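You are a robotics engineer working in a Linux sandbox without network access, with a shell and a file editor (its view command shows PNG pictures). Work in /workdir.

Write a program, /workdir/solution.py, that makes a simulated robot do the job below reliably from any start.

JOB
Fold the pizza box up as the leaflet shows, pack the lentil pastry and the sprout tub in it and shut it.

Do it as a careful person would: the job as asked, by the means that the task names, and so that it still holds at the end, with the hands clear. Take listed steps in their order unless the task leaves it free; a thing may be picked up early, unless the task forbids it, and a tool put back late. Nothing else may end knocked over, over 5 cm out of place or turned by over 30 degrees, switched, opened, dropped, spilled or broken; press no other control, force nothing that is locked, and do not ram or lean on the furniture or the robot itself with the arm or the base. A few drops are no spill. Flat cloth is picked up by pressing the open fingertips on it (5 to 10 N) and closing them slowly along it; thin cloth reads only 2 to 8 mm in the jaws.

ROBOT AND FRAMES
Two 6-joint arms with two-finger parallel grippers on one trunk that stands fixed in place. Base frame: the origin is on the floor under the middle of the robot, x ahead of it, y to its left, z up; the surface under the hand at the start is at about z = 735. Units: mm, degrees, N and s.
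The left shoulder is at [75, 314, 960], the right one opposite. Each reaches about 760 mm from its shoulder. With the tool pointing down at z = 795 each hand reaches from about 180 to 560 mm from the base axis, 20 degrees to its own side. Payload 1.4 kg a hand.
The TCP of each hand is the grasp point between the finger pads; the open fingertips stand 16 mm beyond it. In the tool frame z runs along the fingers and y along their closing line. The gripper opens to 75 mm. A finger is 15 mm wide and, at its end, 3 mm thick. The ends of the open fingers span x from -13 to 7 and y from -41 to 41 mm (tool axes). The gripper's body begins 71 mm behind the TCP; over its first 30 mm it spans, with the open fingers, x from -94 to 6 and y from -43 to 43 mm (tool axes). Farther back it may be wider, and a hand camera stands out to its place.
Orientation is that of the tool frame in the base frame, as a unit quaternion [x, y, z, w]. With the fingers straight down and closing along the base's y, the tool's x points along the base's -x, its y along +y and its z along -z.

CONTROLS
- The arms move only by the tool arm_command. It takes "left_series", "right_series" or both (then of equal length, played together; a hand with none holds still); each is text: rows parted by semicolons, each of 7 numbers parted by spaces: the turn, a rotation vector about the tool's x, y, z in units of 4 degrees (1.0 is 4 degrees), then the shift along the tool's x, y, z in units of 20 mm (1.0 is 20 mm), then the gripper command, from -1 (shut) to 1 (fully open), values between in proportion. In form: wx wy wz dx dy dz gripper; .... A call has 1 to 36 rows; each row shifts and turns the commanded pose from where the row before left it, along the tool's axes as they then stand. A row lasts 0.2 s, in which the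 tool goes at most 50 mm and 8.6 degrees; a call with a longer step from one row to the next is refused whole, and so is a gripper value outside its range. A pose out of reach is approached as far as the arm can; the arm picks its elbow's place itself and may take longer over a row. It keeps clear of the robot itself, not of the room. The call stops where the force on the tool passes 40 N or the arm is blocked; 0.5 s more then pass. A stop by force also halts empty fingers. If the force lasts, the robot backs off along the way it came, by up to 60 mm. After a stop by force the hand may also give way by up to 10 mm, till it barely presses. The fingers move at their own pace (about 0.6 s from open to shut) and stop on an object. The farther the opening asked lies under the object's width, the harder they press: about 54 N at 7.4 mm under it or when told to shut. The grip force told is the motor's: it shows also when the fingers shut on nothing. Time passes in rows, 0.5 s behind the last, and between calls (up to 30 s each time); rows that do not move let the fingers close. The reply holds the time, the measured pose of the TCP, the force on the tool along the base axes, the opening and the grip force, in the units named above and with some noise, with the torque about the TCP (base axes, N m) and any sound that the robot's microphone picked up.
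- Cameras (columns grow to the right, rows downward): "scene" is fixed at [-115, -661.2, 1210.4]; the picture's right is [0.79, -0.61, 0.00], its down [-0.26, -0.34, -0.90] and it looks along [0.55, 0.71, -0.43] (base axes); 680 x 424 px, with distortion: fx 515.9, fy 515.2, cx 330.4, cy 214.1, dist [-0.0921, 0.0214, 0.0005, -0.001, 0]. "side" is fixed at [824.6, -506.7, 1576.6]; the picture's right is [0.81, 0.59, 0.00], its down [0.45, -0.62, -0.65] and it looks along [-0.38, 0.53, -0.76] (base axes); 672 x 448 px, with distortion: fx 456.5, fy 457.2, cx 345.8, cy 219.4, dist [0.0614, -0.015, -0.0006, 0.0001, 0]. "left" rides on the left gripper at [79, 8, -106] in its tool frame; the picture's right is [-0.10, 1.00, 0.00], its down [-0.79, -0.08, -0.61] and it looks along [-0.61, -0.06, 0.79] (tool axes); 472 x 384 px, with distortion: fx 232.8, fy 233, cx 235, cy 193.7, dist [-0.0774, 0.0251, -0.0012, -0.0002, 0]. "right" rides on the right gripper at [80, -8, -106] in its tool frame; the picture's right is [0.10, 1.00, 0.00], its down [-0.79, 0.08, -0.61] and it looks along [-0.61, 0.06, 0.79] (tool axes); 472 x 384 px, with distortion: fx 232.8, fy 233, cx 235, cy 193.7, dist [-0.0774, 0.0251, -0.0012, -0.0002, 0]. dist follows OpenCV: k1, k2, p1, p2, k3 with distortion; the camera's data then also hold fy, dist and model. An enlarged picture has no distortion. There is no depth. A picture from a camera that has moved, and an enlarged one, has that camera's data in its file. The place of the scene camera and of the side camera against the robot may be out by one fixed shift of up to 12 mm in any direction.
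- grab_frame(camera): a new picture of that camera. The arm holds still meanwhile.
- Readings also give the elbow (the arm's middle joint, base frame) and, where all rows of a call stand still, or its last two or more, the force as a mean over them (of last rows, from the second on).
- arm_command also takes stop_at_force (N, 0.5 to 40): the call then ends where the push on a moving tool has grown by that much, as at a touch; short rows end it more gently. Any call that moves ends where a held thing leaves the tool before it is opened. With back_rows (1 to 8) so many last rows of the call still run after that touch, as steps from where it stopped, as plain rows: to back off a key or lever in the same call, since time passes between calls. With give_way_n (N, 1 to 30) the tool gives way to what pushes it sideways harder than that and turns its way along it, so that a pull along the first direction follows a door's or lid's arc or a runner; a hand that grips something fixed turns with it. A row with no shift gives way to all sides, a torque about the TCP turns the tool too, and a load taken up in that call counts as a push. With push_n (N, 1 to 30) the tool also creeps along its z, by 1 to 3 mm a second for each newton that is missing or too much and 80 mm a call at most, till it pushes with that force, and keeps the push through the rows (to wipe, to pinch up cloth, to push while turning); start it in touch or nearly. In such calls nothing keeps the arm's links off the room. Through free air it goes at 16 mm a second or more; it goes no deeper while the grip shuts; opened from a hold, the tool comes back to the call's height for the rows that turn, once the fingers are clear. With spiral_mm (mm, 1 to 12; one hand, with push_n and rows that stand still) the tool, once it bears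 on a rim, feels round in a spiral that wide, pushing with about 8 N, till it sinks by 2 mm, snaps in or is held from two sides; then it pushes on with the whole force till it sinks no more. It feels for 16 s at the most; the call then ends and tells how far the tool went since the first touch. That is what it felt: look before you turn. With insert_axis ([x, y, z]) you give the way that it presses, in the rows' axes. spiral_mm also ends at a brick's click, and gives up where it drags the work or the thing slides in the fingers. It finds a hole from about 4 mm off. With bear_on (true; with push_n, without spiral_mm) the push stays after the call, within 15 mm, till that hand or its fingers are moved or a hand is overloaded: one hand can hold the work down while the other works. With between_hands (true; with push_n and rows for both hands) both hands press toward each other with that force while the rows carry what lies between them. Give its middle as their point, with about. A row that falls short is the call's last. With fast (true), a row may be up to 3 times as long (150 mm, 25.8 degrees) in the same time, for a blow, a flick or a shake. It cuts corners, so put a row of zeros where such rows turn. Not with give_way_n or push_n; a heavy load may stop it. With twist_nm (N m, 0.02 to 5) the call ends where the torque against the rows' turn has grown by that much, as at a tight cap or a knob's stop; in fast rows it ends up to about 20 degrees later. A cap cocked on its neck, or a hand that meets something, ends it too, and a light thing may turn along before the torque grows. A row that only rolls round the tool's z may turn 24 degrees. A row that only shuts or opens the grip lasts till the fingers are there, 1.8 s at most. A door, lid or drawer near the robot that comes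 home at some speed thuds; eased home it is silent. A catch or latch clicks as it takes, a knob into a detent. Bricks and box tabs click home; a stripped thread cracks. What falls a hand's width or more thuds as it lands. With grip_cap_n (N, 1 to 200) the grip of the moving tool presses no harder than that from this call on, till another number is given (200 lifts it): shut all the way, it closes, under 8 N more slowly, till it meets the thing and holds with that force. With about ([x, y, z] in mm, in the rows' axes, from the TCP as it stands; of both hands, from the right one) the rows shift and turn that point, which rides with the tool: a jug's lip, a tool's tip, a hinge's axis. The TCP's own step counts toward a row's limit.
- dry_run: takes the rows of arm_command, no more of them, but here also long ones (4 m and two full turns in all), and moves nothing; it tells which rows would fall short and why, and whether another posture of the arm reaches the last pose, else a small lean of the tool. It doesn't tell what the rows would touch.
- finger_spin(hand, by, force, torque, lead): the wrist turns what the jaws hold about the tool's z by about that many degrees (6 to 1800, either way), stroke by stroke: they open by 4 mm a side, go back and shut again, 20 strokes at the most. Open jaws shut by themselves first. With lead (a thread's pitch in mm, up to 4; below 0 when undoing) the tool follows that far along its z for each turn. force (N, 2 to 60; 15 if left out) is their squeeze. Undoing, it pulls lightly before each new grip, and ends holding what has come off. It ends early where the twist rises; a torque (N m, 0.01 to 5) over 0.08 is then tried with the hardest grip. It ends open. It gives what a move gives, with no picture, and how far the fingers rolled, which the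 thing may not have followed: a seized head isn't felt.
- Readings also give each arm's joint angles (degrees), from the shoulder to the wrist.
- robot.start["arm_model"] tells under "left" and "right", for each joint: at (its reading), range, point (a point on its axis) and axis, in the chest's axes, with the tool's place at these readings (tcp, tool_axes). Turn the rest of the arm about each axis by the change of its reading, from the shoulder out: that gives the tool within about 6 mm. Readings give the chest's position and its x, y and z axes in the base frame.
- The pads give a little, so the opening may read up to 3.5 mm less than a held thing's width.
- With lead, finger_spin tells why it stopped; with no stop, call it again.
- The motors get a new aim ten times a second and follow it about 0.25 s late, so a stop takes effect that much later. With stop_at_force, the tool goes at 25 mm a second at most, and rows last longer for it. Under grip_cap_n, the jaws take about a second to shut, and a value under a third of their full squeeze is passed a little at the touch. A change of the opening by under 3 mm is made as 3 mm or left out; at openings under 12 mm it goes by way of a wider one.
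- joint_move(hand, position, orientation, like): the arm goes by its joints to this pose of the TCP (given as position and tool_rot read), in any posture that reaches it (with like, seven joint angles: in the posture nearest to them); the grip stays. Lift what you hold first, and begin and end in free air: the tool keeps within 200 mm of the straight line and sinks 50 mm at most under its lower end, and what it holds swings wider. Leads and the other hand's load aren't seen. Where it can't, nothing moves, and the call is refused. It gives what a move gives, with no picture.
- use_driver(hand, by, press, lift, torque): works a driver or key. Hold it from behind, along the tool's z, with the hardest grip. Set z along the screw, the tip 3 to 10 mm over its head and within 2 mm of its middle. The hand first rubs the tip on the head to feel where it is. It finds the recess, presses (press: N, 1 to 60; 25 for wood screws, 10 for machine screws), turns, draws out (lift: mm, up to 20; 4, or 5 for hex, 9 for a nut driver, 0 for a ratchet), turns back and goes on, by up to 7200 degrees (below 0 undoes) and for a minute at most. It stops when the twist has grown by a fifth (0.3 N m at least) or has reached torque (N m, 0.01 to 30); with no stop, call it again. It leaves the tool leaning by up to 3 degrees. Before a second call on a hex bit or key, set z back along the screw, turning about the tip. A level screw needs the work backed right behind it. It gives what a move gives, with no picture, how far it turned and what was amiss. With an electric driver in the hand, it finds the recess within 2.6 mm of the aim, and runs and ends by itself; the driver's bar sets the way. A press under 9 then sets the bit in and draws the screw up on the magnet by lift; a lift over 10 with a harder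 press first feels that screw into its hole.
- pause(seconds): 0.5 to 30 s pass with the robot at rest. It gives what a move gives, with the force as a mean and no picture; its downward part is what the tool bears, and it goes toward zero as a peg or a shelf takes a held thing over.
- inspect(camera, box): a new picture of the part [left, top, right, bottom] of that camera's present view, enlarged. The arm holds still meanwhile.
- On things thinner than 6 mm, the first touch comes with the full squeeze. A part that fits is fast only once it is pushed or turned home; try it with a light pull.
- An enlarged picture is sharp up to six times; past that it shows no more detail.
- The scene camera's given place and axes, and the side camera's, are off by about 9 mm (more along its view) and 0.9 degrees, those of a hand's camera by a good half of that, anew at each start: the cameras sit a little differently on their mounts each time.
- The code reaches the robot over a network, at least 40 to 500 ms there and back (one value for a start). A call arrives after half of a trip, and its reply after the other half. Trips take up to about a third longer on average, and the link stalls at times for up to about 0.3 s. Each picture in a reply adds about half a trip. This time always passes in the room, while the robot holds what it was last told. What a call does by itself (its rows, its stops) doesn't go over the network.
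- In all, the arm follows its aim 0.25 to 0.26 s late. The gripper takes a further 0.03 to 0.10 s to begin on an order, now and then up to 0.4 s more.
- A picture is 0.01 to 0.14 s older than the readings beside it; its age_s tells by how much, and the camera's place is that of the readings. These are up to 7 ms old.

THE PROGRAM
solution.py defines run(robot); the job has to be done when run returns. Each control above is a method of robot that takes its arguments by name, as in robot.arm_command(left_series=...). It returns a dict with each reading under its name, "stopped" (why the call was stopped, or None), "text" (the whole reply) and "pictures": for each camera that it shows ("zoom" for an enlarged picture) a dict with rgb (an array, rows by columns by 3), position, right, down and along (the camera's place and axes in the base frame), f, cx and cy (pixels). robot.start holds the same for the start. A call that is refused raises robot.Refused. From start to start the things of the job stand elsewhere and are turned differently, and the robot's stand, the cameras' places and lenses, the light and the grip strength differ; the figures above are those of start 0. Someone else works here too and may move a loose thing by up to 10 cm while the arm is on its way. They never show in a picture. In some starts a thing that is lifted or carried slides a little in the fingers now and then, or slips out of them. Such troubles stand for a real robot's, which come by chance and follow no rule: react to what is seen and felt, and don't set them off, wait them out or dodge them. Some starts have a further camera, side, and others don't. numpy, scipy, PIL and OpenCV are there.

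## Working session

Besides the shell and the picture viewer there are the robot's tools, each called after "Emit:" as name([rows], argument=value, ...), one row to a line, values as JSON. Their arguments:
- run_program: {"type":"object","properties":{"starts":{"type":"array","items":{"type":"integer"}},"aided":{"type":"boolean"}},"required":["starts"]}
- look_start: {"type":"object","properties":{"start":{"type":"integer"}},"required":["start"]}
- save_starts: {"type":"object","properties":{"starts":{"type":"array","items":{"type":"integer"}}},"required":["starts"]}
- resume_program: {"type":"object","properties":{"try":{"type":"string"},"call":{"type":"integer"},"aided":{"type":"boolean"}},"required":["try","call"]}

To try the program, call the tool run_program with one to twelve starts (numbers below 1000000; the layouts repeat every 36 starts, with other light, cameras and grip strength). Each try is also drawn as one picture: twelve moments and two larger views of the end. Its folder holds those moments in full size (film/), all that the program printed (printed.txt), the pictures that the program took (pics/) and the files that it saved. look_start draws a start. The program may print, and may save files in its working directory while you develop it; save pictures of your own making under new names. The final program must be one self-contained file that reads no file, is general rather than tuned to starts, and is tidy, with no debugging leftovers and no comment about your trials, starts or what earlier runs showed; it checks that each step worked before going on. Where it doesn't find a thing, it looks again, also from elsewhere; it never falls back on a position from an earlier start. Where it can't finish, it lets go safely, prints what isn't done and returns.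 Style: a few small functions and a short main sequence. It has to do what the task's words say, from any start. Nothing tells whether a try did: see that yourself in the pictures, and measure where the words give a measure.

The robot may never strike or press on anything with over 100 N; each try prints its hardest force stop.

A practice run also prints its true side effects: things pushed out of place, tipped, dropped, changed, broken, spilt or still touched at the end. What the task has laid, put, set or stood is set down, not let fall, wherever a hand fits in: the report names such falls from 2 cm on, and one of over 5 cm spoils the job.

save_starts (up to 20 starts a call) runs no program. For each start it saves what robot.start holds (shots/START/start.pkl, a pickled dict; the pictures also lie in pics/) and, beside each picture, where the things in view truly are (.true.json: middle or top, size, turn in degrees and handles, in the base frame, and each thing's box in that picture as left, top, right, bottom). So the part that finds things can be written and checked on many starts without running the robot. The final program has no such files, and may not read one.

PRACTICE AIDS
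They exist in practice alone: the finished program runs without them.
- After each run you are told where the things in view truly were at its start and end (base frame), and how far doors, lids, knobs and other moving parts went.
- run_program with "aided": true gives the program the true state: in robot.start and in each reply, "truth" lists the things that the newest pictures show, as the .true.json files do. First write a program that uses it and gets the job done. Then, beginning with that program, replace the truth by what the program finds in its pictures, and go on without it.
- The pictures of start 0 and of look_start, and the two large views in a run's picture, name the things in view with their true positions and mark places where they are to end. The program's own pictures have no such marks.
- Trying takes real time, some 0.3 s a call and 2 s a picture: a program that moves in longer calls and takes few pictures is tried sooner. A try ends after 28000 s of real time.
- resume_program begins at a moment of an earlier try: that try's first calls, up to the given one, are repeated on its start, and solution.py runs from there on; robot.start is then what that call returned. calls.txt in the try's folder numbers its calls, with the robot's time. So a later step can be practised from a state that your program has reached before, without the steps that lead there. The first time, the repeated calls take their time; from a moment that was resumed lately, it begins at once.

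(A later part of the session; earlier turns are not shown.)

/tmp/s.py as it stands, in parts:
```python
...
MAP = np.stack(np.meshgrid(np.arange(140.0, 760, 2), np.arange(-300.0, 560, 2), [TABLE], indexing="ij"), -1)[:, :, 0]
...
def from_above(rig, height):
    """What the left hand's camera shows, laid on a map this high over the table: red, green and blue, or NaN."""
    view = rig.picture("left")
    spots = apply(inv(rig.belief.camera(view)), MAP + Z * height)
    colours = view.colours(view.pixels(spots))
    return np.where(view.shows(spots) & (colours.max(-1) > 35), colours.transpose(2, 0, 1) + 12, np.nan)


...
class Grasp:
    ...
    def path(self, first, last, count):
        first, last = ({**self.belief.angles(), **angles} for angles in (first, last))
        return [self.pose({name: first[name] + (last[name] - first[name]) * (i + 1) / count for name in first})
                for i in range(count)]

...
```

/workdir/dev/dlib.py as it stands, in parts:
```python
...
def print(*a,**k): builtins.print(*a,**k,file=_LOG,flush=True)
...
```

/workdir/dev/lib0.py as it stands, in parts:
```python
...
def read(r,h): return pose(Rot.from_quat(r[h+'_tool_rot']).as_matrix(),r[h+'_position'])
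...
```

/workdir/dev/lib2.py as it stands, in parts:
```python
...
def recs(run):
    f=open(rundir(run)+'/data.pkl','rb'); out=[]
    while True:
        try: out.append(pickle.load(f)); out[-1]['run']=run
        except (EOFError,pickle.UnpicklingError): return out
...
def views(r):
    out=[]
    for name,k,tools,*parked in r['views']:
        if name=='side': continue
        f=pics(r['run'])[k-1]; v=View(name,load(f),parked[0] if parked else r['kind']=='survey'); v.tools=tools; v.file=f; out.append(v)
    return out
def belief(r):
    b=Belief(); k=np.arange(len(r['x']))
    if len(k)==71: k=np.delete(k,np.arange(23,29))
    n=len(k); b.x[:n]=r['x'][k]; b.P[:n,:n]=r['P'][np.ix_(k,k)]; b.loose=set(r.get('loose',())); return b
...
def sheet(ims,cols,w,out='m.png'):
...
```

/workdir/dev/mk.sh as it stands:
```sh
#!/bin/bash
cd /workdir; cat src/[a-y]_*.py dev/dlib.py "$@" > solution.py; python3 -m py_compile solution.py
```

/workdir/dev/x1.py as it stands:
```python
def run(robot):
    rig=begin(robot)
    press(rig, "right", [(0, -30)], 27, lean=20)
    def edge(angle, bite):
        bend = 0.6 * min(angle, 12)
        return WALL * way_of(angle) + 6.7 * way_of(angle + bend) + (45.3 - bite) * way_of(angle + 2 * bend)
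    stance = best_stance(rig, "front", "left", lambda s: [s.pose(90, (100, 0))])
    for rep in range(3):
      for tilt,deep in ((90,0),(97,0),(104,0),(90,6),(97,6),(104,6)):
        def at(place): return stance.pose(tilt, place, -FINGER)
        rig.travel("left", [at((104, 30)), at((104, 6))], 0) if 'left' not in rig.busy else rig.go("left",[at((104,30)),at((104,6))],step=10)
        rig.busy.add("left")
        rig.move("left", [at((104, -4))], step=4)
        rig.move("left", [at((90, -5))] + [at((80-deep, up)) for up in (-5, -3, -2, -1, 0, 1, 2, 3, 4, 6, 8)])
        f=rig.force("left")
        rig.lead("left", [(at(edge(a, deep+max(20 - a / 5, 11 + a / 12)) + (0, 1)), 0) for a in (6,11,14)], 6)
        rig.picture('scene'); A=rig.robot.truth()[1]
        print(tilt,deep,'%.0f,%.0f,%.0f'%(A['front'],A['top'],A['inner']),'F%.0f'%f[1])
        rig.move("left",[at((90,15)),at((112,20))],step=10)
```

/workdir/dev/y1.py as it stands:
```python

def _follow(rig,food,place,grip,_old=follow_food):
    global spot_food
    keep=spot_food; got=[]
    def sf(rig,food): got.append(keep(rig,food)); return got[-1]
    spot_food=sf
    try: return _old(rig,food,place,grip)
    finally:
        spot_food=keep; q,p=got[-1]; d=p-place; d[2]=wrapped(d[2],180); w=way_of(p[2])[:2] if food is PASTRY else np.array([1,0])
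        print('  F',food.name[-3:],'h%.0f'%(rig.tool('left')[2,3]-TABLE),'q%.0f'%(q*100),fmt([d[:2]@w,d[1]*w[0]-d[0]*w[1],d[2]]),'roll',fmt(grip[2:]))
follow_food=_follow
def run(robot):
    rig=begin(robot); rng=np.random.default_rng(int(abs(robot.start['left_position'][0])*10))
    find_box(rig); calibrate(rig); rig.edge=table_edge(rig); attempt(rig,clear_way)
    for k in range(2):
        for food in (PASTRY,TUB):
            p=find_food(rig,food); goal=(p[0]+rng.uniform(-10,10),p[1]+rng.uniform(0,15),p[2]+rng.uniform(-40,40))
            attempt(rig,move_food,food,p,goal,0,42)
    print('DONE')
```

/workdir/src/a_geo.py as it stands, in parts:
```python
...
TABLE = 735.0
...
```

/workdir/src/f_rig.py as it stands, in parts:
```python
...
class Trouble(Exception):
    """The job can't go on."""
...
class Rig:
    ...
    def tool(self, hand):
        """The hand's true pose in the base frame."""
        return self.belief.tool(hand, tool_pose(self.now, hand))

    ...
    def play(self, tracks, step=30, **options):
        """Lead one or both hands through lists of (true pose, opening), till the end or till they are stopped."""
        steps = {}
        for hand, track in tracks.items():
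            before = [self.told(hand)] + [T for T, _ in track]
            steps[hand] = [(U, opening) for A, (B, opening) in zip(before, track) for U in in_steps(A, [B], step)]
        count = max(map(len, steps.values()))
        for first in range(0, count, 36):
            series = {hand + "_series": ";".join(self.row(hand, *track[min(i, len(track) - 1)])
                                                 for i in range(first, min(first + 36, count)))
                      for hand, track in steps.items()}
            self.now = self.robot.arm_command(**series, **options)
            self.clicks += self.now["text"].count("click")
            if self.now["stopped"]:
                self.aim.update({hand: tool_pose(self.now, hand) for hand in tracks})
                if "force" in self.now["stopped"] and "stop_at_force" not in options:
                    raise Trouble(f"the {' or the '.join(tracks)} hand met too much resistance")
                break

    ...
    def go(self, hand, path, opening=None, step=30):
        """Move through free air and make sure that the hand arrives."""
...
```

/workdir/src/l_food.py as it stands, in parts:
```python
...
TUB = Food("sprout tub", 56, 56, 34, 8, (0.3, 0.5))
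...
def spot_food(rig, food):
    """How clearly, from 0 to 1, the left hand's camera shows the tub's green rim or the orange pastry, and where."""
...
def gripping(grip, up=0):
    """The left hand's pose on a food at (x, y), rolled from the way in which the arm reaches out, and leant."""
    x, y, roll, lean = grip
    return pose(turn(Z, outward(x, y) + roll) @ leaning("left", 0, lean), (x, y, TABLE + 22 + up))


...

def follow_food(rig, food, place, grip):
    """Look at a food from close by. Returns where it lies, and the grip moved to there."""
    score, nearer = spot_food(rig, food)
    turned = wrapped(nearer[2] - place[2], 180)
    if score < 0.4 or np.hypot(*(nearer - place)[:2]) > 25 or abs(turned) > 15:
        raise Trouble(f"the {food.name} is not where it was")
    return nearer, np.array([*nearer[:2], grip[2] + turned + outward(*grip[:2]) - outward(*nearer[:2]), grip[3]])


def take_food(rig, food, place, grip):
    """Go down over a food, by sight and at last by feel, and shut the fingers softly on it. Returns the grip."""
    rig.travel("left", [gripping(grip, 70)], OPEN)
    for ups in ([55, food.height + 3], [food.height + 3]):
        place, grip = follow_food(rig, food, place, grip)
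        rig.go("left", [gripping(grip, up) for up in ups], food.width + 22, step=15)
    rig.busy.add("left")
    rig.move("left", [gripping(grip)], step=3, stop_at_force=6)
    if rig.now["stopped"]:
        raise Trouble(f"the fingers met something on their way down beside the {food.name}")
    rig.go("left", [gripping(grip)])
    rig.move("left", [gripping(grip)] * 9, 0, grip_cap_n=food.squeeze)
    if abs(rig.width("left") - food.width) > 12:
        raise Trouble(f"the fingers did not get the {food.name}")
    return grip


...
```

```bash
cd /workdir; for d in runs/083*; do echo == $d; cut -c1-110 $d/log.txt; done
```

```text
== runs/083_start1752
cal 95 off [0,-0,-0] 
edge 254.0
  F tub h93 q89 [4,-2,0] roll [0,5]
  F tub h60 q70 [0,-2,0] roll [0,5]
  # 43 stopped in row 6 (left hand): the force on the tool changed by as much as was asked; the commanded pose
move_food: the fingers met something on their way down beside the sprout tub
  F tub h91 q91 [-2,0,0] roll [0,10]
  F tub h58 q80 [0,-2,0] roll [0,10]
  # 54 stopped in row 6 (left hand): the force on the tool changed by as much as was asked; the commanded pose
move_food: the fingers met something on their way down beside the sprout tub
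  F tub h91 q88 [0,0,0] roll [0,10]
  F tub h59 q84 [0,0,0] roll [0,10]
  # 64 stopped in row 5 (left hand): the force on the tool changed by as much as was asked; the commanded pose
move_food: the fingers met something on their way down beside the sprout tub
  F tub h94 q91 [0,0,0] roll [0,10]
  F tub h60 q67 [0,0,0] roll [0,10]
  # 75 stopped in row 4 (left hand): the force on the tool changed by as much as was asked; the commanded pose
move_food: the fingers met something on their way down beside the sprout tub
clear_way: the sprout tub is still in the way
  F try h93 q90 [-10,-3,0] roll [90,0]
  F try h55 q89 [0,0,0] roll [92,0]
  F tub h93 q91 [2,-4,0] roll [0,5]
  F tub h58 q69 [0,0,0] roll [0,5]
  # 110 stopped in row 2 (left hand): the force on the tool changed by as much as was asked; the commanded pos
move_food: the fingers met something on their way down beside the sprout tub
  F try h91 q89 [-5,-4,0] roll [80,0]
  F try h54 q73 [59,-32,-3] roll [81,0]
move_food: the lentil pastry is not where it was
  F tub h92 q91 [2,-4,0] roll [0,10]
  F tub h60 q68 [0,0,0] roll [0,10]
  # 134 stopped in row 9 (left hand): the force on the tool changed by as much as was asked; the commanded pos
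move_food: the fingers met something on their way down beside the sprout tub
DONE
== runs/083_start1826
cal 90 off [0,-0,0] 
edge 254.0
  F tub h93 q87 [6,-6,0] roll [0,5]
  F tub h58 q80 [0,0,0] roll [0,5]
  # 51 stopped in row 2 (left hand): the force on the tool changed by as much as was asked; the commanded pose
move_food: the fingers met something on their way down beside the sprout tub
  F tub h92 q85 [-2,0,0] roll [0,5]
  F tub h60 q77 [0,0,0] roll [0,5]
  # 60 stopped in row 11 (left hand): the force on the tool changed by as much as was asked; the commanded pos
move_food: the fingers met something on their way down beside the sprout tub
  F tub h92 q84 [-2,0,0] roll [0,5]
  F tub h58 q81 [0,0,0] roll [0,5]
  # 71 stopped in row 2 (left hand): the force on the tool changed by as much as was asked; the commanded pose
move_food: the fingers met something on their way down beside the sprout tub
  F tub h91 q86 [0,0,0] roll [0,5]
  F tub h59 q80 [-2,0,0] roll [0,5]
  # 82 stopped in row 10 (left hand): the force on the tool changed by as much as was asked; the commanded pos
move_food: the fingers met something on their way down beside the sprout tub
clear_way: the sprout tub is still in the way
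  F try h92 q75 [-7,-7,3] roll [-67,0]
  F try h54 q74 [-2,2,-3] roll [-64,0]
  F tub h92 q85 [6,-2,0] roll [0,5]
  F tub h61 q79 [-2,-2,0] roll [-0,5]
  # 117 stopped in row 3 (left hand): the force on the tool changed by as much as was asked; the commanded pos
move_food: the fingers met something on their way down beside the sprout tub
  F try h93 q75 [-9,-6,0] roll [-68,0]
  F try h54 q73 [-2,1,-3] roll [-67,0]
  F tub h91 q87 [4,-4,0] roll [0,5]
  F tub h59 q76 [0,-2,0] roll [0,5]
  # 151 stopped in row 3 (left hand): the force on the tool changed by as much as was asked; the commanded pos
move_food: the fingers met something on their way down beside the sprout tub
DONE
== runs/083_start1863
cal 90 off [0,-0,0] 
edge 250.0
  F try h93 q87 [0,2,0] roll [-81,0]
  F try h56 q84 [2,-0,0] roll [-81,0]
  F tub h90 q93 [-12,72,0] roll [0,0]
move_food: the sprout tub is not where it was
  F try h91 q97 [0,0,0] roll [76,0]
  F try h54 q96 [0,0,0] roll [76,0]
  F tub h91 q90 [0,0,0] roll [0,0]
  F tub h58 q84 [0,0,0] roll [0,0]
  # 98 stopped in row 2 (left hand): the force on the tool changed by as much as was asked; the commanded pose
move_food: the fingers met something on their way down beside the sprout tub
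DONE
== runs/083_start1900
cal 92 off [0,-0,0] 
edge 244.0
  F try h92 q83 [3,4,0] roll [-64,0]
  F try h55 q80 [2,-2,0] roll [-64,0]
  F tub h92 q88 [0,-6,0] roll [0,0]
  F tub h57 q82 [0,0,0] roll [1,0]
  # 61 stopped in row 12 (left hand): the force on the tool changed by as much as was asked; the commanded pos
move_food: the fingers met something on their way down beside the sprout tub
  F try h93 q76 [0,-6,0] roll [-78,0]
  F try h52 q78 [-4,2,0] roll [-79,0]
  F tub h90 q86 [2,-4,0] roll [0,0]
  F tub h59 q83 [0,0,0] roll [0,0]
  # 103 stopped in row 4 (left hand): the force on the tool changed by as much as was asked; the commanded pos
move_food: the fingers met something on their way down beside the sprout tub
DONE
== runs/083_start1937
cal 88 off [0,-0,0] 
edge 228.0
  F tub h91 q87 [6,-4,0] roll [0,0]
  F tub h59 q74 [82,-24,0] roll [0,0]
move_food: the sprout tub is not where it was
  F tub h92 q84 [4,2,0] roll [0,15]
  F tub h60 q77 [0,0,0] roll [-0,15]
  # 49 stopped in row 4 (left hand): the force on the tool changed by as much as was asked; the commanded pose
move_food: the fingers met something on their way down beside the sprout tub
  F tub h92 q83 [0,0,0] roll [0,15]
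  F tub h59 q76 [-2,0,0] roll [0,15]
  # 60 stopped in row 3 (left hand): the force on the tool changed by as much as was asked; the commanded pose
move_food: the fingers met something on their way down beside the sprout tub
  F tub h92 q85 [-2,-2,0] roll [0,15]
  F tub h59 q78 [0,0,0] roll [0,15]
  # 70 stopped in row 2 (left hand): the force on the tool changed by as much as was asked; the commanded pose
move_food: the fingers met something on their way down beside the sprout tub
clear_way: the sprout tub is still in the way
  F try h90 q73 [-2,-5,0] roll [-78,0]
  F try h54 q80 [-3,1,0] roll [-78,0]
  F tub h92 q82 [2,-6,0] roll [0,15]
  F tub h58 q75 [0,-2,0] roll [1,15]
  # 110 stopped in row 2 (left hand): the force on the tool changed by as much as was asked; the commanded pos
move_food: the fingers met something on their way down beside the sprout tub
  F try h92 q90 [-8,-8,-3] roll [63,0]
  F try h54 q92 [-3,-1,0] roll [62,0]
  F tub h93 q84 [2,-8,0] roll [0,15]
  F tub h60 q80 [0,0,0] roll [1,15]
  # 152 stopped in row 9 (left hand): the force on the tool changed by as much as was asked; the commanded pos
move_food: the fingers met something on their way down beside the sprout tub
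DONE
== runs/083_start1974
cal 94 off [0,-0,-0] 
edge 248.0
  F try h93 q92 [-4,-1,0] roll [75,0]
  F try h54 q93 [-2,-1,0] roll [76,0]
  F tub h91 q89 [4,2,0] roll [0,0]
  F tub h60 q77 [0,2,0] roll [-0,0]
  # 60 stopped in row 4 (left hand): the force on the tool changed by as much as was asked; the commanded pose
move_food: the fingers met something on their way down beside the sprout tub
  F try h91 q94 [0,0,0] roll [88,0]
  F try h54 q93 [-2,2,0] roll [88,0]
  F tub h92 q92 [6,0,0] roll [0,0]
  F tub h60 q76 [0,0,0] roll [-0,0]
  # 95 stopped in row 3 (left hand): the force on the tool changed by as much as was asked; the commanded pose
move_food: the fingers met something on their way down beside the sprout tub
DONE
```

```bash
cd /workdir; for d in runs/083*; do grep -h -B2 -A1 "stop_at_force': 6" $d/spy.txt | grep -v grab | sed "s/arm_command//; s/_series//g; s/'//g; s/, /,/g; s/move_food//" | cut -c1-105 | head -12; done
```

```text
42  ut tub  {left: 1} 59.5 [(l,[527.6,179.5,797.4],[-3.7,1.5,0.1],75.0)] []
43  ut tub  {left: 13,stop_at_force: 6} 61.6 [(l,[527.6,179.1,786.0],[-3.1,1.1,-0.2],75.0)] ["stopped in 
44  ut tub  {left: 6,grip_cap_n: 200} 63.8 [(l,[523.6,180.7,845.7],[-8.5,1.9,-1.0],75.0)] []
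--
52  ut tub  {left: 1} 71.5 [(l,[527.7,179.7,794.3],[-3.9,1.8,0.5],75.0)] []
53  ut tub  {left: 1} 72.5 [(l,[527.1,179.9,794.8],[3.6,-1.0,-0.9],75.0)] []
54  ut tub  {left: 13,stop_at_force: 6} 74.6 [(l,[527.7,180.5,784.0],[2.6,-1.0,-0.5],75.0)] ["stopped in 
55  ut tub  {left: 6,grip_cap_n: 200} 76.6 [(l,[522.9,182.3,843.1],[-6.4,1.2,-1.1],75.0)] []
--
63  ut tub  {left: 1} 84.5 [(l,[526.3,182.4,795.9],[-2.5,0.7,1.2],75.0)] []
64  ut tub  {left: 13,stop_at_force: 6} 86.3 [(l,[525.9,182.6,786.7],[-2.3,0.6,-0.6],75.0)] ["stopped in 
65  ut tub  {left: 6,grip_cap_n: 200} 88.4 [(l,[520.7,184.0,845.6],[-4.1,1.3,-1.4],75.0)] []
50  ut tub  {left: 1} 54.4 [(l,[517.3,122.2,799.9],[-0.2,-0.2,0.5],74.9)] []
51  ut tub  {left: 13,stop_at_force: 6} 55.5 [(l,[517.1,122.6,799.0],[-1.6,1.1,0.2],74.9)] ["stopped in r
52  ut tub  {left: 6,grip_cap_n: 200} 57.3 [(l,[512.0,124.7,857.8],[-7.0,2.5,-0.7],74.9)] []
--
59  ut tub  {left: 1} 62.6 [(l,[517.6,123.0,802.3],[-0.5,-0.6,0.4],74.9)] []
60  ut tub  {left: 13,stop_at_force: 6} 65.4 [(l,[517.1,122.7,775.8],[-0.7,0.8,0.1],74.9)] ["stopped in r
61  ut tub  {left: 6,grip_cap_n: 200} 67.2 [(l,[513.3,124.9,833.9],[-3.8,0.9,-1.6],74.9)] []
--
69  ut tub  {left: 1} 73.6 [(l,[514.5,123.2,799.9],[3.4,-1.1,0.6],74.9)] []
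70  ut tub  {left: 1} 74.4 [(l,[518.4,121.8,802.1],[4.9,-1.8,-0.3],74.9)] []
71  ut tub  {left: 13,stop_at_force: 6} 75.4 [(l,[518.3,121.7,801.6],[-2.0,1.3,0.2],74.9)] ["stopped in r
72  ut tub  {left: 6,grip_cap_n: 200} 77.4 [(l,[515.6,122.7,859.9],[-8.7,3.7,0.1],74.9)] []
49  pastry  {left: 1} 56.9 [(l,[362.6,287.2,793.9],[-1.4,0.7,0.8],65.9)] []
50  pastry  {left: 1} 57.7 [(l,[363.2,286.6,791.4],[-2.1,0.7,1.5],65.9)] []
51  pastry  {left: 11,stop_at_force: 6} 60.6 [(l,[364.3,286.1,759.8],[0.1,0.0,1.0],65.9)] []
52  pastry  {left: 1} 61.4 [(l,[364.3,286.1,759.8],[0.2,0.7,1.1],65.9)] []
--
78  pastry  {left: 1} 100.7 [(l,[371.8,307.2,793.1],[-0.2,0.0,1.5],65.9)] []
79  pastry  {left: 11,stop_at_force: 6} 103.5 [(l,[370.7,307.5,760.7],[-0.1,-0.3,0.5],65.9)] []
80  pastry  {left: 1} 104.4 [(l,[370.6,307.5,760.7],[-1.7,-0.4,0.8],65.9)] []
--
97  ut tub  {left: 1} 126.7 [(l,[481.9,335.6,796.5],[1.0,-0.2,1.0],74.7)] []
98  ut tub  {left: 13,stop_at_force: 6} 127.8 [(l,[482.3,336.0,794.6],[-1.3,0.1,0.2],74.7)] ["stopped in 
99  ut tub  {left: 6,grip_cap_n: 200} 129.6 [(l,[482.2,335.0,852.1],[-2.3,-0.8,-2.0],74.7)] []
42  pastry  {left: 1} 54.7 [(l,[316.5,228.1,792.5],[0.4,0.0,0.4],65.9)] []
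43  pastry  {left: 11,stop_at_force: 6} 57.6 [(l,[316.6,228.2,760.7],[0.3,-0.7,0.4],65.9)] []
44  pastry  {left: 1} 58.5 [(l,[316.5,228.2,760.8],[0.3,0.4,0.1],65.9)] []
--
60  ut tub  {left: 1} 81.4 [(l,[481.3,202.1,797.2],[-1.5,0.1,0.7],74.9)] []
61  ut tub  {left: 13,stop_at_force: 6} 84.4 [(l,[481.1,201.6,767.6],[-1.1,-0.6,0.1],74.9)] ["stopped in 
62  ut tub  {left: 6,grip_cap_n: 200} 86.3 [(l,[481.7,201.6,828.4],[-2.1,1.2,-0.7],74.9)] []
--
82  pastry  {left: 1} 110.9 [(l,[307.5,241.6,790.3],[1.9,0.7,-0.5],65.9)] []
83  pastry  {left: 11,stop_at_force: 6} 113.8 [(l,[307.9,241.6,757.8],[-0.1,-0.1,0.9],65.9)] []
84  pastry  {left: 1} 114.7 [(l,[307.9,241.6,757.8],[-0.3,-0.1,2.1],65.9)] []
--
48  ut tub  {left: 1} 50.8 [(l,[543.0,72.0,803.1],[-0.4,0.1,1.0],75.1)] []
49  ut tub  {left: 13,stop_at_force: 6} 52.2 [(l,[542.5,71.6,794.3],[-0.4,-0.7,-1.1],75.1)] ["stopped in 
50  ut tub  {left: 6,grip_cap_n: 200} 54.0 [(l,[534.7,76.2,853.6],[6.5,-2.4,-0.5],75.1)] []
--
58  ut tub  {left: 1} 59.1 [(l,[542.5,72.2,799.4],[5.6,-1.9,-0.3],75.1)] []
59  ut tub  {left: 1} 60.0 [(l,[542.5,73.1,802.0],[9.6,-5.0,-0.2],75.1)] []
60  ut tub  {left: 13,stop_at_force: 6} 61.0 [(l,[542.4,72.5,799.3],[1.0,-0.1,0.1],75.1)] ["stopped in ro
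61  ut tub  {left: 6,grip_cap_n: 200} 62.8 [(l,[534.4,76.1,857.6],[0.7,-1.0,-1.5],75.1)] []
--
69  ut tub  {left: 1} 68.0 [(l,[542.1,69.4,801.4],[2.4,-0.3,0.8],75.1)] []
70  ut tub  {left: 13,stop_at_force: 6} 69.0 [(l,[542.1,69.5,800.2],[-1.0,1.6,-0.8],75.1)] ["stopped in r
71  ut tub  {left: 6,grip_cap_n: 200} 70.8 [(l,[534.8,73.4,859.1],[1.0,-0.2,-2.4],75.1)] []
42  pastry  {left: 1} 58.2 [(l,[405.7,272.3,795.6],[-1.7,0.8,1.1],66.0)] []
43  pastry  {left: 11,stop_at_force: 6} 61.2 [(l,[405.8,270.9,763.4],[-0.1,0.5,-0.1],66.0)] []
44  pastry  {left: 1} 62.1 [(l,[405.7,270.8,763.5],[-0.3,0.5,0.7],66.0)] []
--
59  ut tub  {left: 1} 85.5 [(l,[530.4,251.5,799.2],[-6.0,0.3,0.7],74.8)] []
60  ut tub  {left: 13,stop_at_force: 6} 87.0 [(l,[531.5,251.2,795.9],[-3.3,-0.1,0.8],74.8)] ["stopped in 
61  ut tub  {left: 6,grip_cap_n: 200} 89.0 [(l,[531.3,252.3,857.2],[-9.8,0.8,-0.6],74.8)] []
--
73  pastry  {left: 1} 106.6 [(l,[410.0,292.1,793.2],[4.4,1.6,-0.8],65.8)] []
74  pastry  {left: 1} 107.6 [(l,[410.2,291.9,795.2],[0.3,0.1,-1.6],65.8)] []
75  pastry  {left: 11,stop_at_force: 6} 110.6 [(l,[411.5,291.8,765.7],[-0.7,0.2,0.9],65.8)] []
76  pastry  {left: 1} 111.5 [(l,[411.5,291.8,765.7],[0.0,-0.1,0.4],65.8)] []
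```

```bash
cd /workdir; python3 - <<'E'
p='src/l_food.py'; s=open(p).read()
s=s.replace('def follow_food(rig, food, place, grip):','def follow_food(rig, food, place, grip, leeway):').replace('[:2]) > 25 or abs(turned)','[:2]) > leeway or abs(turned)')
s=s.replace('place, grip = follow_food(rig, food, place, grip)','place, grip = follow_food(rig, food, place, grip, 25)')
s=s.replace('''        raise Trouble(f"the fingers met something on their way down beside the {food.name}")
    rig.go("left", [gripping(grip)])
''','''        follow_food(rig, food, place, grip, 9)
    rig.go("left", [gripping(grip)], step=10)
''')
open(p,'w').write(s)
p='dev/y1.py'; s=open(p).read()
s=s.replace('grip,_old=follow_food','grip,lee,_old=follow_food').replace('_old(rig,food,place,grip)','_old(rig,food,place,grip,lee)').replace("range(2)","range(3)").replace("goal=(p[0]+rng.uniform(-10,10),","goal=(p[0]+rng.uniform(-10,10),")
open(p,'w').write(s)
E
dev/mk.sh dev/y1.py; python3 dev/mock.py 24 2>&1 | tail -4
```

```text
mock ok 141 calls 226 s {}
```

Emit:
run_program(starts=[1752,1937,1900])

```text
start 1752: the program ran to its end; ended at 337 s after 216 calls; force stops 0; side effects: none; picture: runs/084_start1752/film.png
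truly, at the start (base frame, mm): pizza box middle [463.0, -129.0, 736.0], turned 162.0 degrees; lentil pastry middle [360.0, 138.0, 749.0], turned -117.0 degrees; pizza box inside top [462.0, -130.0, 738.0], turned 162.0 degrees; sprout tub middle [531.0, 177.0, 752.0], turned -98.0 degrees; pizza box lid flap middle [359.0, -444.0, 736.0], turned to 0.0 degrees (shut 90.0, open 0.0); pizza box lid middle [392.0, -344.0, 736.0], turned to 0.0 degrees (shut 90.0, open 0.0); pizza box right lid wing middle [296.0, -315.0, 736.0], turned to 0.0 degrees (shut 90.0, open 0.0); pizza box left lid wing middle [487.0, -378.0, 736.0], turned to 0.0 degrees (shut 90.0, open 0.0); pizza box back wall middle [427.0, -239.0, 736.0], turned to -0.0 degrees (shut 90.0, open 0.0); pizza box right back ear middle [322.0, -204.0, 736.0], turned to 0.0 degrees (shut 90.0, open 0.0); pizza box left back ear middle [532.0, -273.0, 736.0], turned to 0.0 degrees (shut 90.0, open 0.0)
truly, at the end (base frame, mm): pizza box middle [463.0, -129.0, 736.0], turned 162.0 degrees; lentil pastry middle [357.0, 267.0, 750.0], turned -167.0 degrees; pizza box inside top [462.0, -130.0, 738.0], turned 162.0 degrees; sprout tub middle [522.0, 253.0, 752.0], turned -89.0 degrees; pizza box inner wall middle [516.0, 33.0, 736.0], turned to 0.0 degrees (shut 90.0, open 0.0); pizza box lid middle [392.0, -344.0, 736.0], turned to 0.0 degrees (shut 90.0, open 0.0); pizza box wall top middle [507.0, 7.0, 736.0], turned to -0.0 degrees (shut 90.0, open 0.0); pizza box right lid wing middle [296.0, -315.0, 736.0], turned to 0.0 degrees (shut 90.0, open 0.0); pizza box back wall middle [427.0, -239.0, 736.0], turned to -0.0 degrees (shut 90.0, open 0.0); pizza box lid flap middle [359.0, -444.0, 736.0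], turned to 0.0 degrees (shut 90.0, open 0.0); pizza box left lid wing middle [487.0, -378.0, 736.0], turned to 0.0 degrees (shut 90.0, open 0.0); pizza box right front ear middle [394.0, 17.0, 736.0], turned to -0.0 degrees (shut 90.0, open 0.0); pizza box right back ear middle [322.0, -204.0, 736.0], turned to 0.0 degrees (shut 90.0, open 0.0); pizza box front wall middle [499.0, -19.0, 736.0], turned to -0.0 degrees (shut 90.0, open 0.0); pizza box left back ear middle [532.0, -273.0, 736.0], turned to 0.0 degrees (shut 90.0, open 0.0); pizza box left front ear middle [604.0, -52.0, 736.0], turned to -0.0 degrees (shut 90.0, open 0.0)
truly, parts that move: pizza box lid flap turns from 90 (shut) to 0 (open) degrees: 0 at the start, 0 to 0 on the way, 0 at the end; pizza box lid turns from 90 (shut) to 0 (open) degrees: 0 at the start, 0 to 0 on the way, 0 at the end; pizza box right lid wing turns from 90 (shut) to 0 (open) degrees: 0 at the start, 0 to 0 on the way, 0 at the end; pizza box left lid wing turns from 90 (shut) to 0 (open) degrees: 0 at the start, 0 to 0 on the way, 0 at the end; pizza box back wall turns from 90 (shut) to 0 (open) degrees: -0 at the start, -0 to -0 on the way, -0 at the end; pizza box right back ear turns from 90 (shut) to 0 (open) degrees: 0 at the start, 0 to 0 on the way, 0 at the end; pizza box left back ear turns from 90 (shut) to 0 (open) degrees: 0 at the start, 0 to 0 on the way, 0 at the end; pizza box right side turns from 90 (shut) to 0 (open) degrees: 0 at the start, 0 to 0 on the way, 0 at the end

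start 1937: the program ran to its end; ended at 266 s after 214 calls; force stops 0; side effects: none; picture: runs/084_start1937/film.png
truly, at the start (base frame, mm): pizza box middle [430.0, -190.0, 736.0], turned -178.0 degrees; lentil pastry middle [318.0, 91.0, 749.0], turned -117.0 degrees; pizza box inside top [430.0, -192.0, 738.0], turned -178.0 degrees; sprout tub middle [461.0, 95.0, 752.0], turned -81.0 degrees; pizza box right side middle [319.0, -194.0, 736.0], turned to 0.0 degrees (shut 90.0, open 0.0); pizza box right back ear middle [323.0, -309.0, 736.0], turned to 0.0 degrees (shut 90.0, open 0.0); pizza box back wall middle [434.0, -306.0, 736.0], turned to -0.0 degrees (shut 90.0, open 0.0); pizza box right front ear middle [315.0, -77.0, 736.0], turned to -0.0 degrees (shut 90.0, open 0.0); pizza box front wall middle [425.0, -74.0, 736.0], turned to -0.0 degrees (shut 90.0, open 0.0); pizza box wall top middle [424.0, -47.0, 736.0], turned to -0.0 degrees (shut 90.0, open 0.0); pizza box right lid wing middle [337.0, -423.0, 736.0], turned to 0.0 degrees (shut 90.0, open 0.0); pizza box left side middle [540.0, -186.0, 736.0], turned to 0.0 degrees (shut 90.0, open 0.0); pizza box inner wall middle [423.0, -20.0, 736.0], turned to 0.0 degrees (shut 90.0, open 0.0); pizza box lid middle [438.0, -416.0, 736.0], turned to 0.0 degrees (shut 90.0, open 0.0); pizza box left back ear middle [544.0, -301.0, 736.0], turned to 0.0 degrees (shut 90.0, open 0.0); pizza box left front ear middle [536.0, -68.0, 736.0], turned to -0.0 degrees (shut 90.0, open 0.0)
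truly, at the end (base frame, mm): pizza box middle [430.0, -190.0, 736.0], turned -178.0 degrees; lentil pastry middle [341.0, 278.0, 750.0], turned -9.0 degrees; pizza box inside top [430.0, -192.0, 738.0], turned -178.0 degrees; sprout tub middle [444.0, 234.0, 752.0], turned -67.0 degrees; pizza box right back ear middle [323.0, -309.0, 736.0], turned to 0.0 degrees (shut 90.0, open 0.0); pizza box back wall middle [434.0, -306.0, 736.0], turned to -0.0 degrees (shut 90.0, open 0.0); pizza box right lid wing middle [337.0, -423.0, 736.0], turned to 0.0 degrees (shut 90.0, open 0.0); pizza box lid middle [438.0, -416.0, 736.0], turned to 0.0 degrees (shut 90.0, open 0.0); pizza box inner wall middle [423.0, -20.0, 736.0], turned to 0.0 degrees (shut 90.0, open 0.0); pizza box right side middle [319.0, -194.0, 736.0], turned to 0.0 degrees (shut 90.0, open 0.0); pizza box wall top middle [424.0, -47.0, 736.0], turned to -0.0 degrees (shut 90.0, open 0.0); pizza box left lid wing middle [539.0, -415.0, 736.0], turned to 0.0 degrees (shut 90.0, open 0.0); pizza box left back ear middle [544.0, -301.0, 736.0], turned to 0.0 degrees (shut 90.0, open 0.0); pizza box lid flap middle [442.0, -522.0, 736.0], turned to 0.0 degrees (shut 90.0, open 0.0); pizza box front wall middle [425.0, -74.0, 736.0], turned to -0.0 degrees (shut 90.0, open 0.0); pizza box left front ear middle [536.0, -68.0, 736.0], turned to -0.0 degrees (shut 90.0, open 0.0)
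truly, parts that move: pizza box right side turns from 90 (shut) to 0 (open) degrees: 0 at the start, 0 to 0 on the way, 0 at the end; pizza box right back ear turns from 90 (shut) to 0 (open) degrees: 0 at the start, 0 to 0 on the way, 0 at the end; pizza box back wall turns from 90 (shut) to 0 (open) degrees: -0 at the start, -0 to -0 on the way, -0 at the end; pizza box right front ear turns from 90 (shut) to 0 (open) degrees: -0 at the start, -0 to -0 on the way, -0 at the end; pizza box front wall turns from 90 (shut) to 0 (open) degrees: -0 at the start, -0 to -0 on the way, -0 at the end; pizza box wall top turns from 90 (shut) to 0 (open) degrees: -0 at the start, -0 to -0 on the way, -0 at the end; pizza box right lid wing turns from 90 (shut) to 0 (open) degrees: 0 at the start, 0 to 0 on the way, 0 at the end; pizza box left side turns from 90 (shut) to 0 (open) degrees: 0 at the start, 0 to 0 on the way, 0 at the end

start 1900: the program ran to its end; ended at 242 s after 170 calls; force stops 0; side effects: none; picture: runs/084_start1900/film.png
truly, at the start (base frame, mm): pizza box middle [421.0, -84.0, 736.0], turned -173.0 degrees; lentil pastry middle [318.0, 221.0, 749.0], turned -79.0 degrees; pizza box inside top [421.0, -86.0, 738.0], turned -173.0 degrees; sprout tub middle [486.0, 199.0, 752.0], turned -120.0 degrees; pizza box lid flap middle [459.0, -414.0, 736.0], turned to 0.0 degrees (shut 90.0, open 0.0); pizza box right lid wing middle [347.0, -324.0, 736.0], turned to 0.0 degrees (shut 90.0, open 0.0); pizza box lid middle [447.0, -309.0, 736.0], turned to 0.0 degrees (shut 90.0, open 0.0); pizza box left lid wing middle [547.0, -301.0, 736.0], turned to 0.0 degrees (shut 90.0, open 0.0); pizza box right back ear middle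 [324.0, -212.0, 736.0], turned to 0.0 degrees (shut 90.0, open 0.0); pizza box inner wall middle [401.0, 85.0, 736.0], turned to 0.0 degrees (shut 90.0, open 0.0); pizza box wall top middle [404.0, 58.0, 736.0], turned to -0.0 degrees (shut 90.0, open 0.0); pizza box back wall middle [434.0, -199.0, 736.0], turned to -0.0 degrees (shut 90.0, open 0.0); pizza box right front ear middle [297.0, 19.0, 736.0], turned to -0.0 degrees (shut 90.0, open 0.0); pizza box front wall middle [407.0, 31.0, 736.0], turned to -0.0 degrees (shut 90.0, open 0.0); pizza box left back ear middle [544.0, -186.0, 736.0], turned to 0.0 degrees (shut 90.0, open 0.0); pizza box left front ear middle [517.0, 45.0, 736.0], turned to -0.0 degrees (shut 90.0, open 0.0)
truly, at the end (base frame, mm): pizza box middle [421.0, -84.0, 736.0], turned -173.0 degrees; lentil pastry middle [290.0, 252.0, 750.0], turned 74.0 degrees; pizza box inside top [421.0, -86.0, 738.0], turned -173.0 degrees; sprout tub middle [470.0, 224.0, 752.0], turned -117.0 degrees; pizza box inner wall middle [401.0, 85.0, 736.0], turned to 0.0 degrees (shut 90.0, open 0.0); pizza box wall top middle [404.0, 58.0, 736.0], turned to -0.0 degrees (shut 90.0, open 0.0); pizza box left front ear middle [517.0, 45.0, 736.0], turned to -0.0 degrees (shut 90.0, open 0.0); pizza box front wall middle [407.0, 31.0, 736.0], turned to -0.0 degrees (shut 90.0, open 0.0); pizza box right lid wing middle [347.0, -324.0, 736.0], turned to 0.0 degrees (shut 90.0, open 0.0); pizza box lid middle [447.0, -309.0, 736.0], turned to 0.0 degrees (shut 90.0, open 0.0); pizza box right back ear middle [324.0, -212.0, 736.0], turned to 0.0 degrees (shut 90.0, open 0.0); pizza box right front ear middle [297.0, 19.0, 736.0], turned to -0.0 degrees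 (shut 90.0, open 0.0); pizza box lid flap middle [459.0, -414.0, 736.0], turned to 0.0 degrees (shut 90.0, open 0.0); pizza box back wall middle [434.0, -199.0, 736.0], turned to -0.0 degrees (shut 90.0, open 0.0); pizza box left lid wing middle [547.0, -301.0, 736.0], turned to 0.0 degrees (shut 90.0, open 0.0); pizza box left side middle [530.0, -72.0, 736.0], turned to 0.0 degrees (shut 90.0, open 0.0)
truly, parts that move: pizza box lid flap turns from 90 (shut) to 0 (open) degrees: 0 at the start, 0 to 0 on the way, 0 at the end; pizza box right lid wing turns from 90 (shut) to 0 (open) degrees: 0 at the start, 0 to 0 on the way, 0 at the end; pizza box lid turns from 90 (shut) to 0 (open) degrees: 0 at the start, 0 to 0 on the way, 0 at the end; pizza box left lid wing turns from 90 (shut) to 0 (open) degrees: 0 at the start, 0 to 0 on the way, 0 at the end; pizza box right back ear turns from 90 (shut) to 0 (open) degrees: 0 at the start, 0 to 0 on the way, 0 at the end; pizza box inner wall turns from 90 (shut) to 0 (open) degrees: 0 at the start, 0 to 0 on the way, 0 at the end; pizza box wall top turns from 90 (shut) to 0 (open) degrees: -0 at the start, -0 to -0 on the way, -0 at the end; pizza box back wall turns from 90 (shut) to 0 (open) degrees: -0 at the start, -0 to -0 on the way, -0 at the end
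```

```bash
cd /workdir; for d in runs/084*; do echo == $d; grep -v "^  #" $d/log.txt | cut -c1-110 | sed 's/ roll.*//' | tr '\n' '|'; echo; done
```

```text
== runs/084_start1752
cal 94 off [0,-0,-0] |edge 254.0|  F tub h93 q93 [4,-4,0]|  F tub h60 q71 [0,0,0]|  F tub h46 q71 [0,0,0]|  F try h91 q93 [46,33,0]|move_food: the lentil pastry is not where it was|  F try h92 q91 [1,3,0]|  F try h54 q90 [3,-1,0]|  F try h91 q81 [0,0,0]|  F try h53 q82 [2,-0,0]|  F tub h93 q86 [2,-2,0]|  F tub h60 q65 [-2,-2,0]|  F tub h53 q64 [0,0,0]|  F try h92 q77 [2,-2,0]|  F try h54 q78 [0,0,0]|  F tub h94 q90 [2,2,0]|  F tub h60 q63 [0,-2,0]|  F tub h27 q54 [0,-2,0]|  F try h93 q91 [-1,1,3]|  F try h54 q91 [-1,-1,-3]|  F tub h91 q92 [2,2,0]|  F tub h58 q64 [0,0,0]|  F tub h43 q65 [0,-2,0]|DONE|
== runs/084_start1900
cal 93 off [0,-0,0] |edge 244.0|  F try h92 q83 [0,2,0]|  F try h55 q81 [2,-0,3]|  F tub h91 q87 [0,-6,0]|  F tub h58 q84 [0,-2,0]|  F tub h35 q67 [0,0,0]|  F try h91 q76 [0,-4,0]|  F try h54 q80 [-2,-0,0]|  F tub h93 q87 [2,-6,0]|  F tub h59 q81 [-2,-2,0]|  F tub h42 q70 [0,0,0]|  F try h91 q81 [3,4,3]|  F try h54 q82 [0,0,0]|  F tub h94 q88 [8,2,0]|  F tub h61 q82 [0,2,0]|  F tub h59 q82 [2,0,0]|DONE|
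== runs/084_start1937
cal 91 off [0,-0,0] |edge 228.0|  F tub h91 q84 [6,-4,0]|  F tub h59 q82 [-2,-2,0]|  F tub h56 q81 [0,0,0]|  F try h93 q73 [0,-4,0]|  F try h55 q81 [-3,1,0]|  F try h91 q76 [0,0,6]|  F try h54 q82 [0,0,-6]|  F tub h93 q87 [6,4,0]|  F tub h58 q78 [0,2,0]|  F tub h53 q68 [-2,-2,0]|  F try h92 q94 [-7,2,0]|  F try h54 q94 [-1,-1,0]|  F tub h91 q88 [0,2,0]|  F tub h60 q81 [0,0,0]|  F try h91 q90 [-10,0,0]|  F try h54 q92 [-0,-2,0]|  F tub h93 q89 [6,-2,0]|  F tub h59 q80 [0,0,0]|DONE|
```

```bash
cd /workdir; sed -n 1,60p dev/lib2.py | cut -c1-200
```

```text
import pickle,re,json,glob,os,numpy as np
from PIL import Image
exec(''.join(open(f).read() for f in sorted(glob.glob('/workdir/src/[a-y]_*.py'))))
np.set_printoptions(precision=1,suppress=True,linewidth=200)
SHORT={k:''.join(w[0] for w in k.split()).upper() if ' ' in k else k for k in CREASES}
def rundir(run): return glob.glob(f'/workdir/runs/{run}*')[0]
def recs(run):
    f=open(rundir(run)+'/data.pkl','rb'); out=[]
    while True:
        try: out.append(pickle.load(f)); out[-1]['run']=run
        except (EOFError,pickle.UnpicklingError): return out
_P={}
def pics(run):
    if run not in _P: _P[run]=sorted((f for f in glob.glob(rundir(run)+'/pics/*.png') if not os.path.basename(f).startswith('000_')),key=lambda f:int(os.path.basename(f).split('_')[0]))
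    return _P[run]
def load(f):
    d=json.load(open(f[:-4]+'.json')); d['rgb']=np.array(Image.open(f).convert('RGB')); return d
def views(r):
    out=[]
    for name,k,tools,*parked in r['views']:
        if name=='side': continue
        f=pics(r['run'])[k-1]; v=View(name,load(f),parked[0] if parked else r['kind']=='survey'); v.tools=tools; v.file=f; out.append(v)
    return out
def belief(r):
    b=Belief(); k=np.arange(len(r['x']))
    if len(k)==71: k=np.delete(k,np.arange(23,29))
    n=len(k); b.x[:n]=r['x'][k]; b.P[:n,:n]=r['P'][np.ix_(k,k)]; b.loose=set(r.get('loose',())); return b
def truthed(r):
    b=belief(r); b.expect('box',r['truth'][0],[.5,.5,.4])
    for k,v in r['truth'][1].items(): b.expect(k,v,.5)
    return b
def sheet(ims,cols,w,out='m.png'):
    ims=[Image.fromarray(np.uint8(np.clip(i,0,255))) for i in ims]
    ims=[i.resize((int(i.width*min(w/i.width,w*.8/i.height)),int(i.height*min(w/i.width,w*.8/i.height))),Image.LANCZOS) for i in ims]
    rows=[ims[k:k+cols] for k in range(0,len(ims),cols)]; H=[max(i.height for i in r) for r in rows]
    W=Image.new('RGB',(w*cols,sum(H)))
    for j,r in enumerate(rows):
        for k,i in enumerate(r): W.paste(i,(w*k,sum(H[:j])))
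    W.save('/workdir/dev/'+out)

def draw(b,v,col=None):
    e=Edges(v,seen_by(b,v),b.angles()); im=np.uint8(np.clip(v.rgb,0,255)).copy(); im=cv2.resize(im,None,fx=2,fy=2); s=e.steps(1.5)[1].max(1)
    for p,q,g in zip(e.uv,s,e.sign): cv2.circle(im,tuple(np.round((p+.25)*2).astype(int)),2,(0,0,255) if np.isnan(q) else (255,0,0) if q<.12 else (0,200,0) if g>0 else (0,255,255),-1)
    return im
def qual(b,v): 
    a=judge(b,[v])(b.angles()); return '%d/%d'%(a.sum(),len(a))
def state(run,key):
    d=pickle.load(open(f'/tmp/st_{run}.pkl','rb'))[key]; b=Belief(); b.__dict__.update(d[0] if isinstance(d,tuple) else d); return (b,d[1]) if isinstance(d,tuple) else b
```

```bash
cd /workdir; cat > dev/y2.py <<'E'
import sys; sys.path.insert(0,'/workdir/dev')
from lib2 import *
R=[r for r in recs('084_start1752') if r['kind']=='food' and 'tub' in r['food']]
ims=[]
for r in R:
    v=views(r)[0]; b=belief(r); h=b.tool('left',v.tools['left'])[2,3]-TABLE
    if h<100:
        class G: pass
        g=G(); g.belief=b; g.picture=lambda c:v
        red,green,blue=from_above(g,34); orange=np.log(red/blue); hue=np.log(green/np.maximum(red,blue)); wood=np.median(hue[orange>=np.nanmean(orange)])
        tint=np.nan_to_num(np.interp(hue-wood,TUB.tint,(0,1))); q,p=spot_food(g,TUB)
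        i,j=np.unravel_index(np.linalg.norm(MAP[...,:2]-p[:2],axis=-1).argmin(),tint.shape)
        print(round(h),round(q,2),round(wood,2))
        ims+=[v.rgb,np.dstack([tint*255,tint*255,np.isnan(hue)*255])[i-25:i+25,j-25:j+25]]
sheet(ims[:2]+ims[10:16],4,350)
E
python3 dev/y2.py
```

```text
93 0.93 -0.26
60 0.71 -0.26
46 0.71 -0.26
79 0.91 -0.26
82 0.52 -0.23
93 0.86 -0.26
60 0.65 -0.26
53 0.64 -0.26
83 0.52 -0.26
94 0.9 -0.26
60 0.63 -0.26
27 0.54 -0.25
81 0.46 -0.25
91 0.92 -0.26
58 0.64 -0.26
43 0.65 -0.25
```

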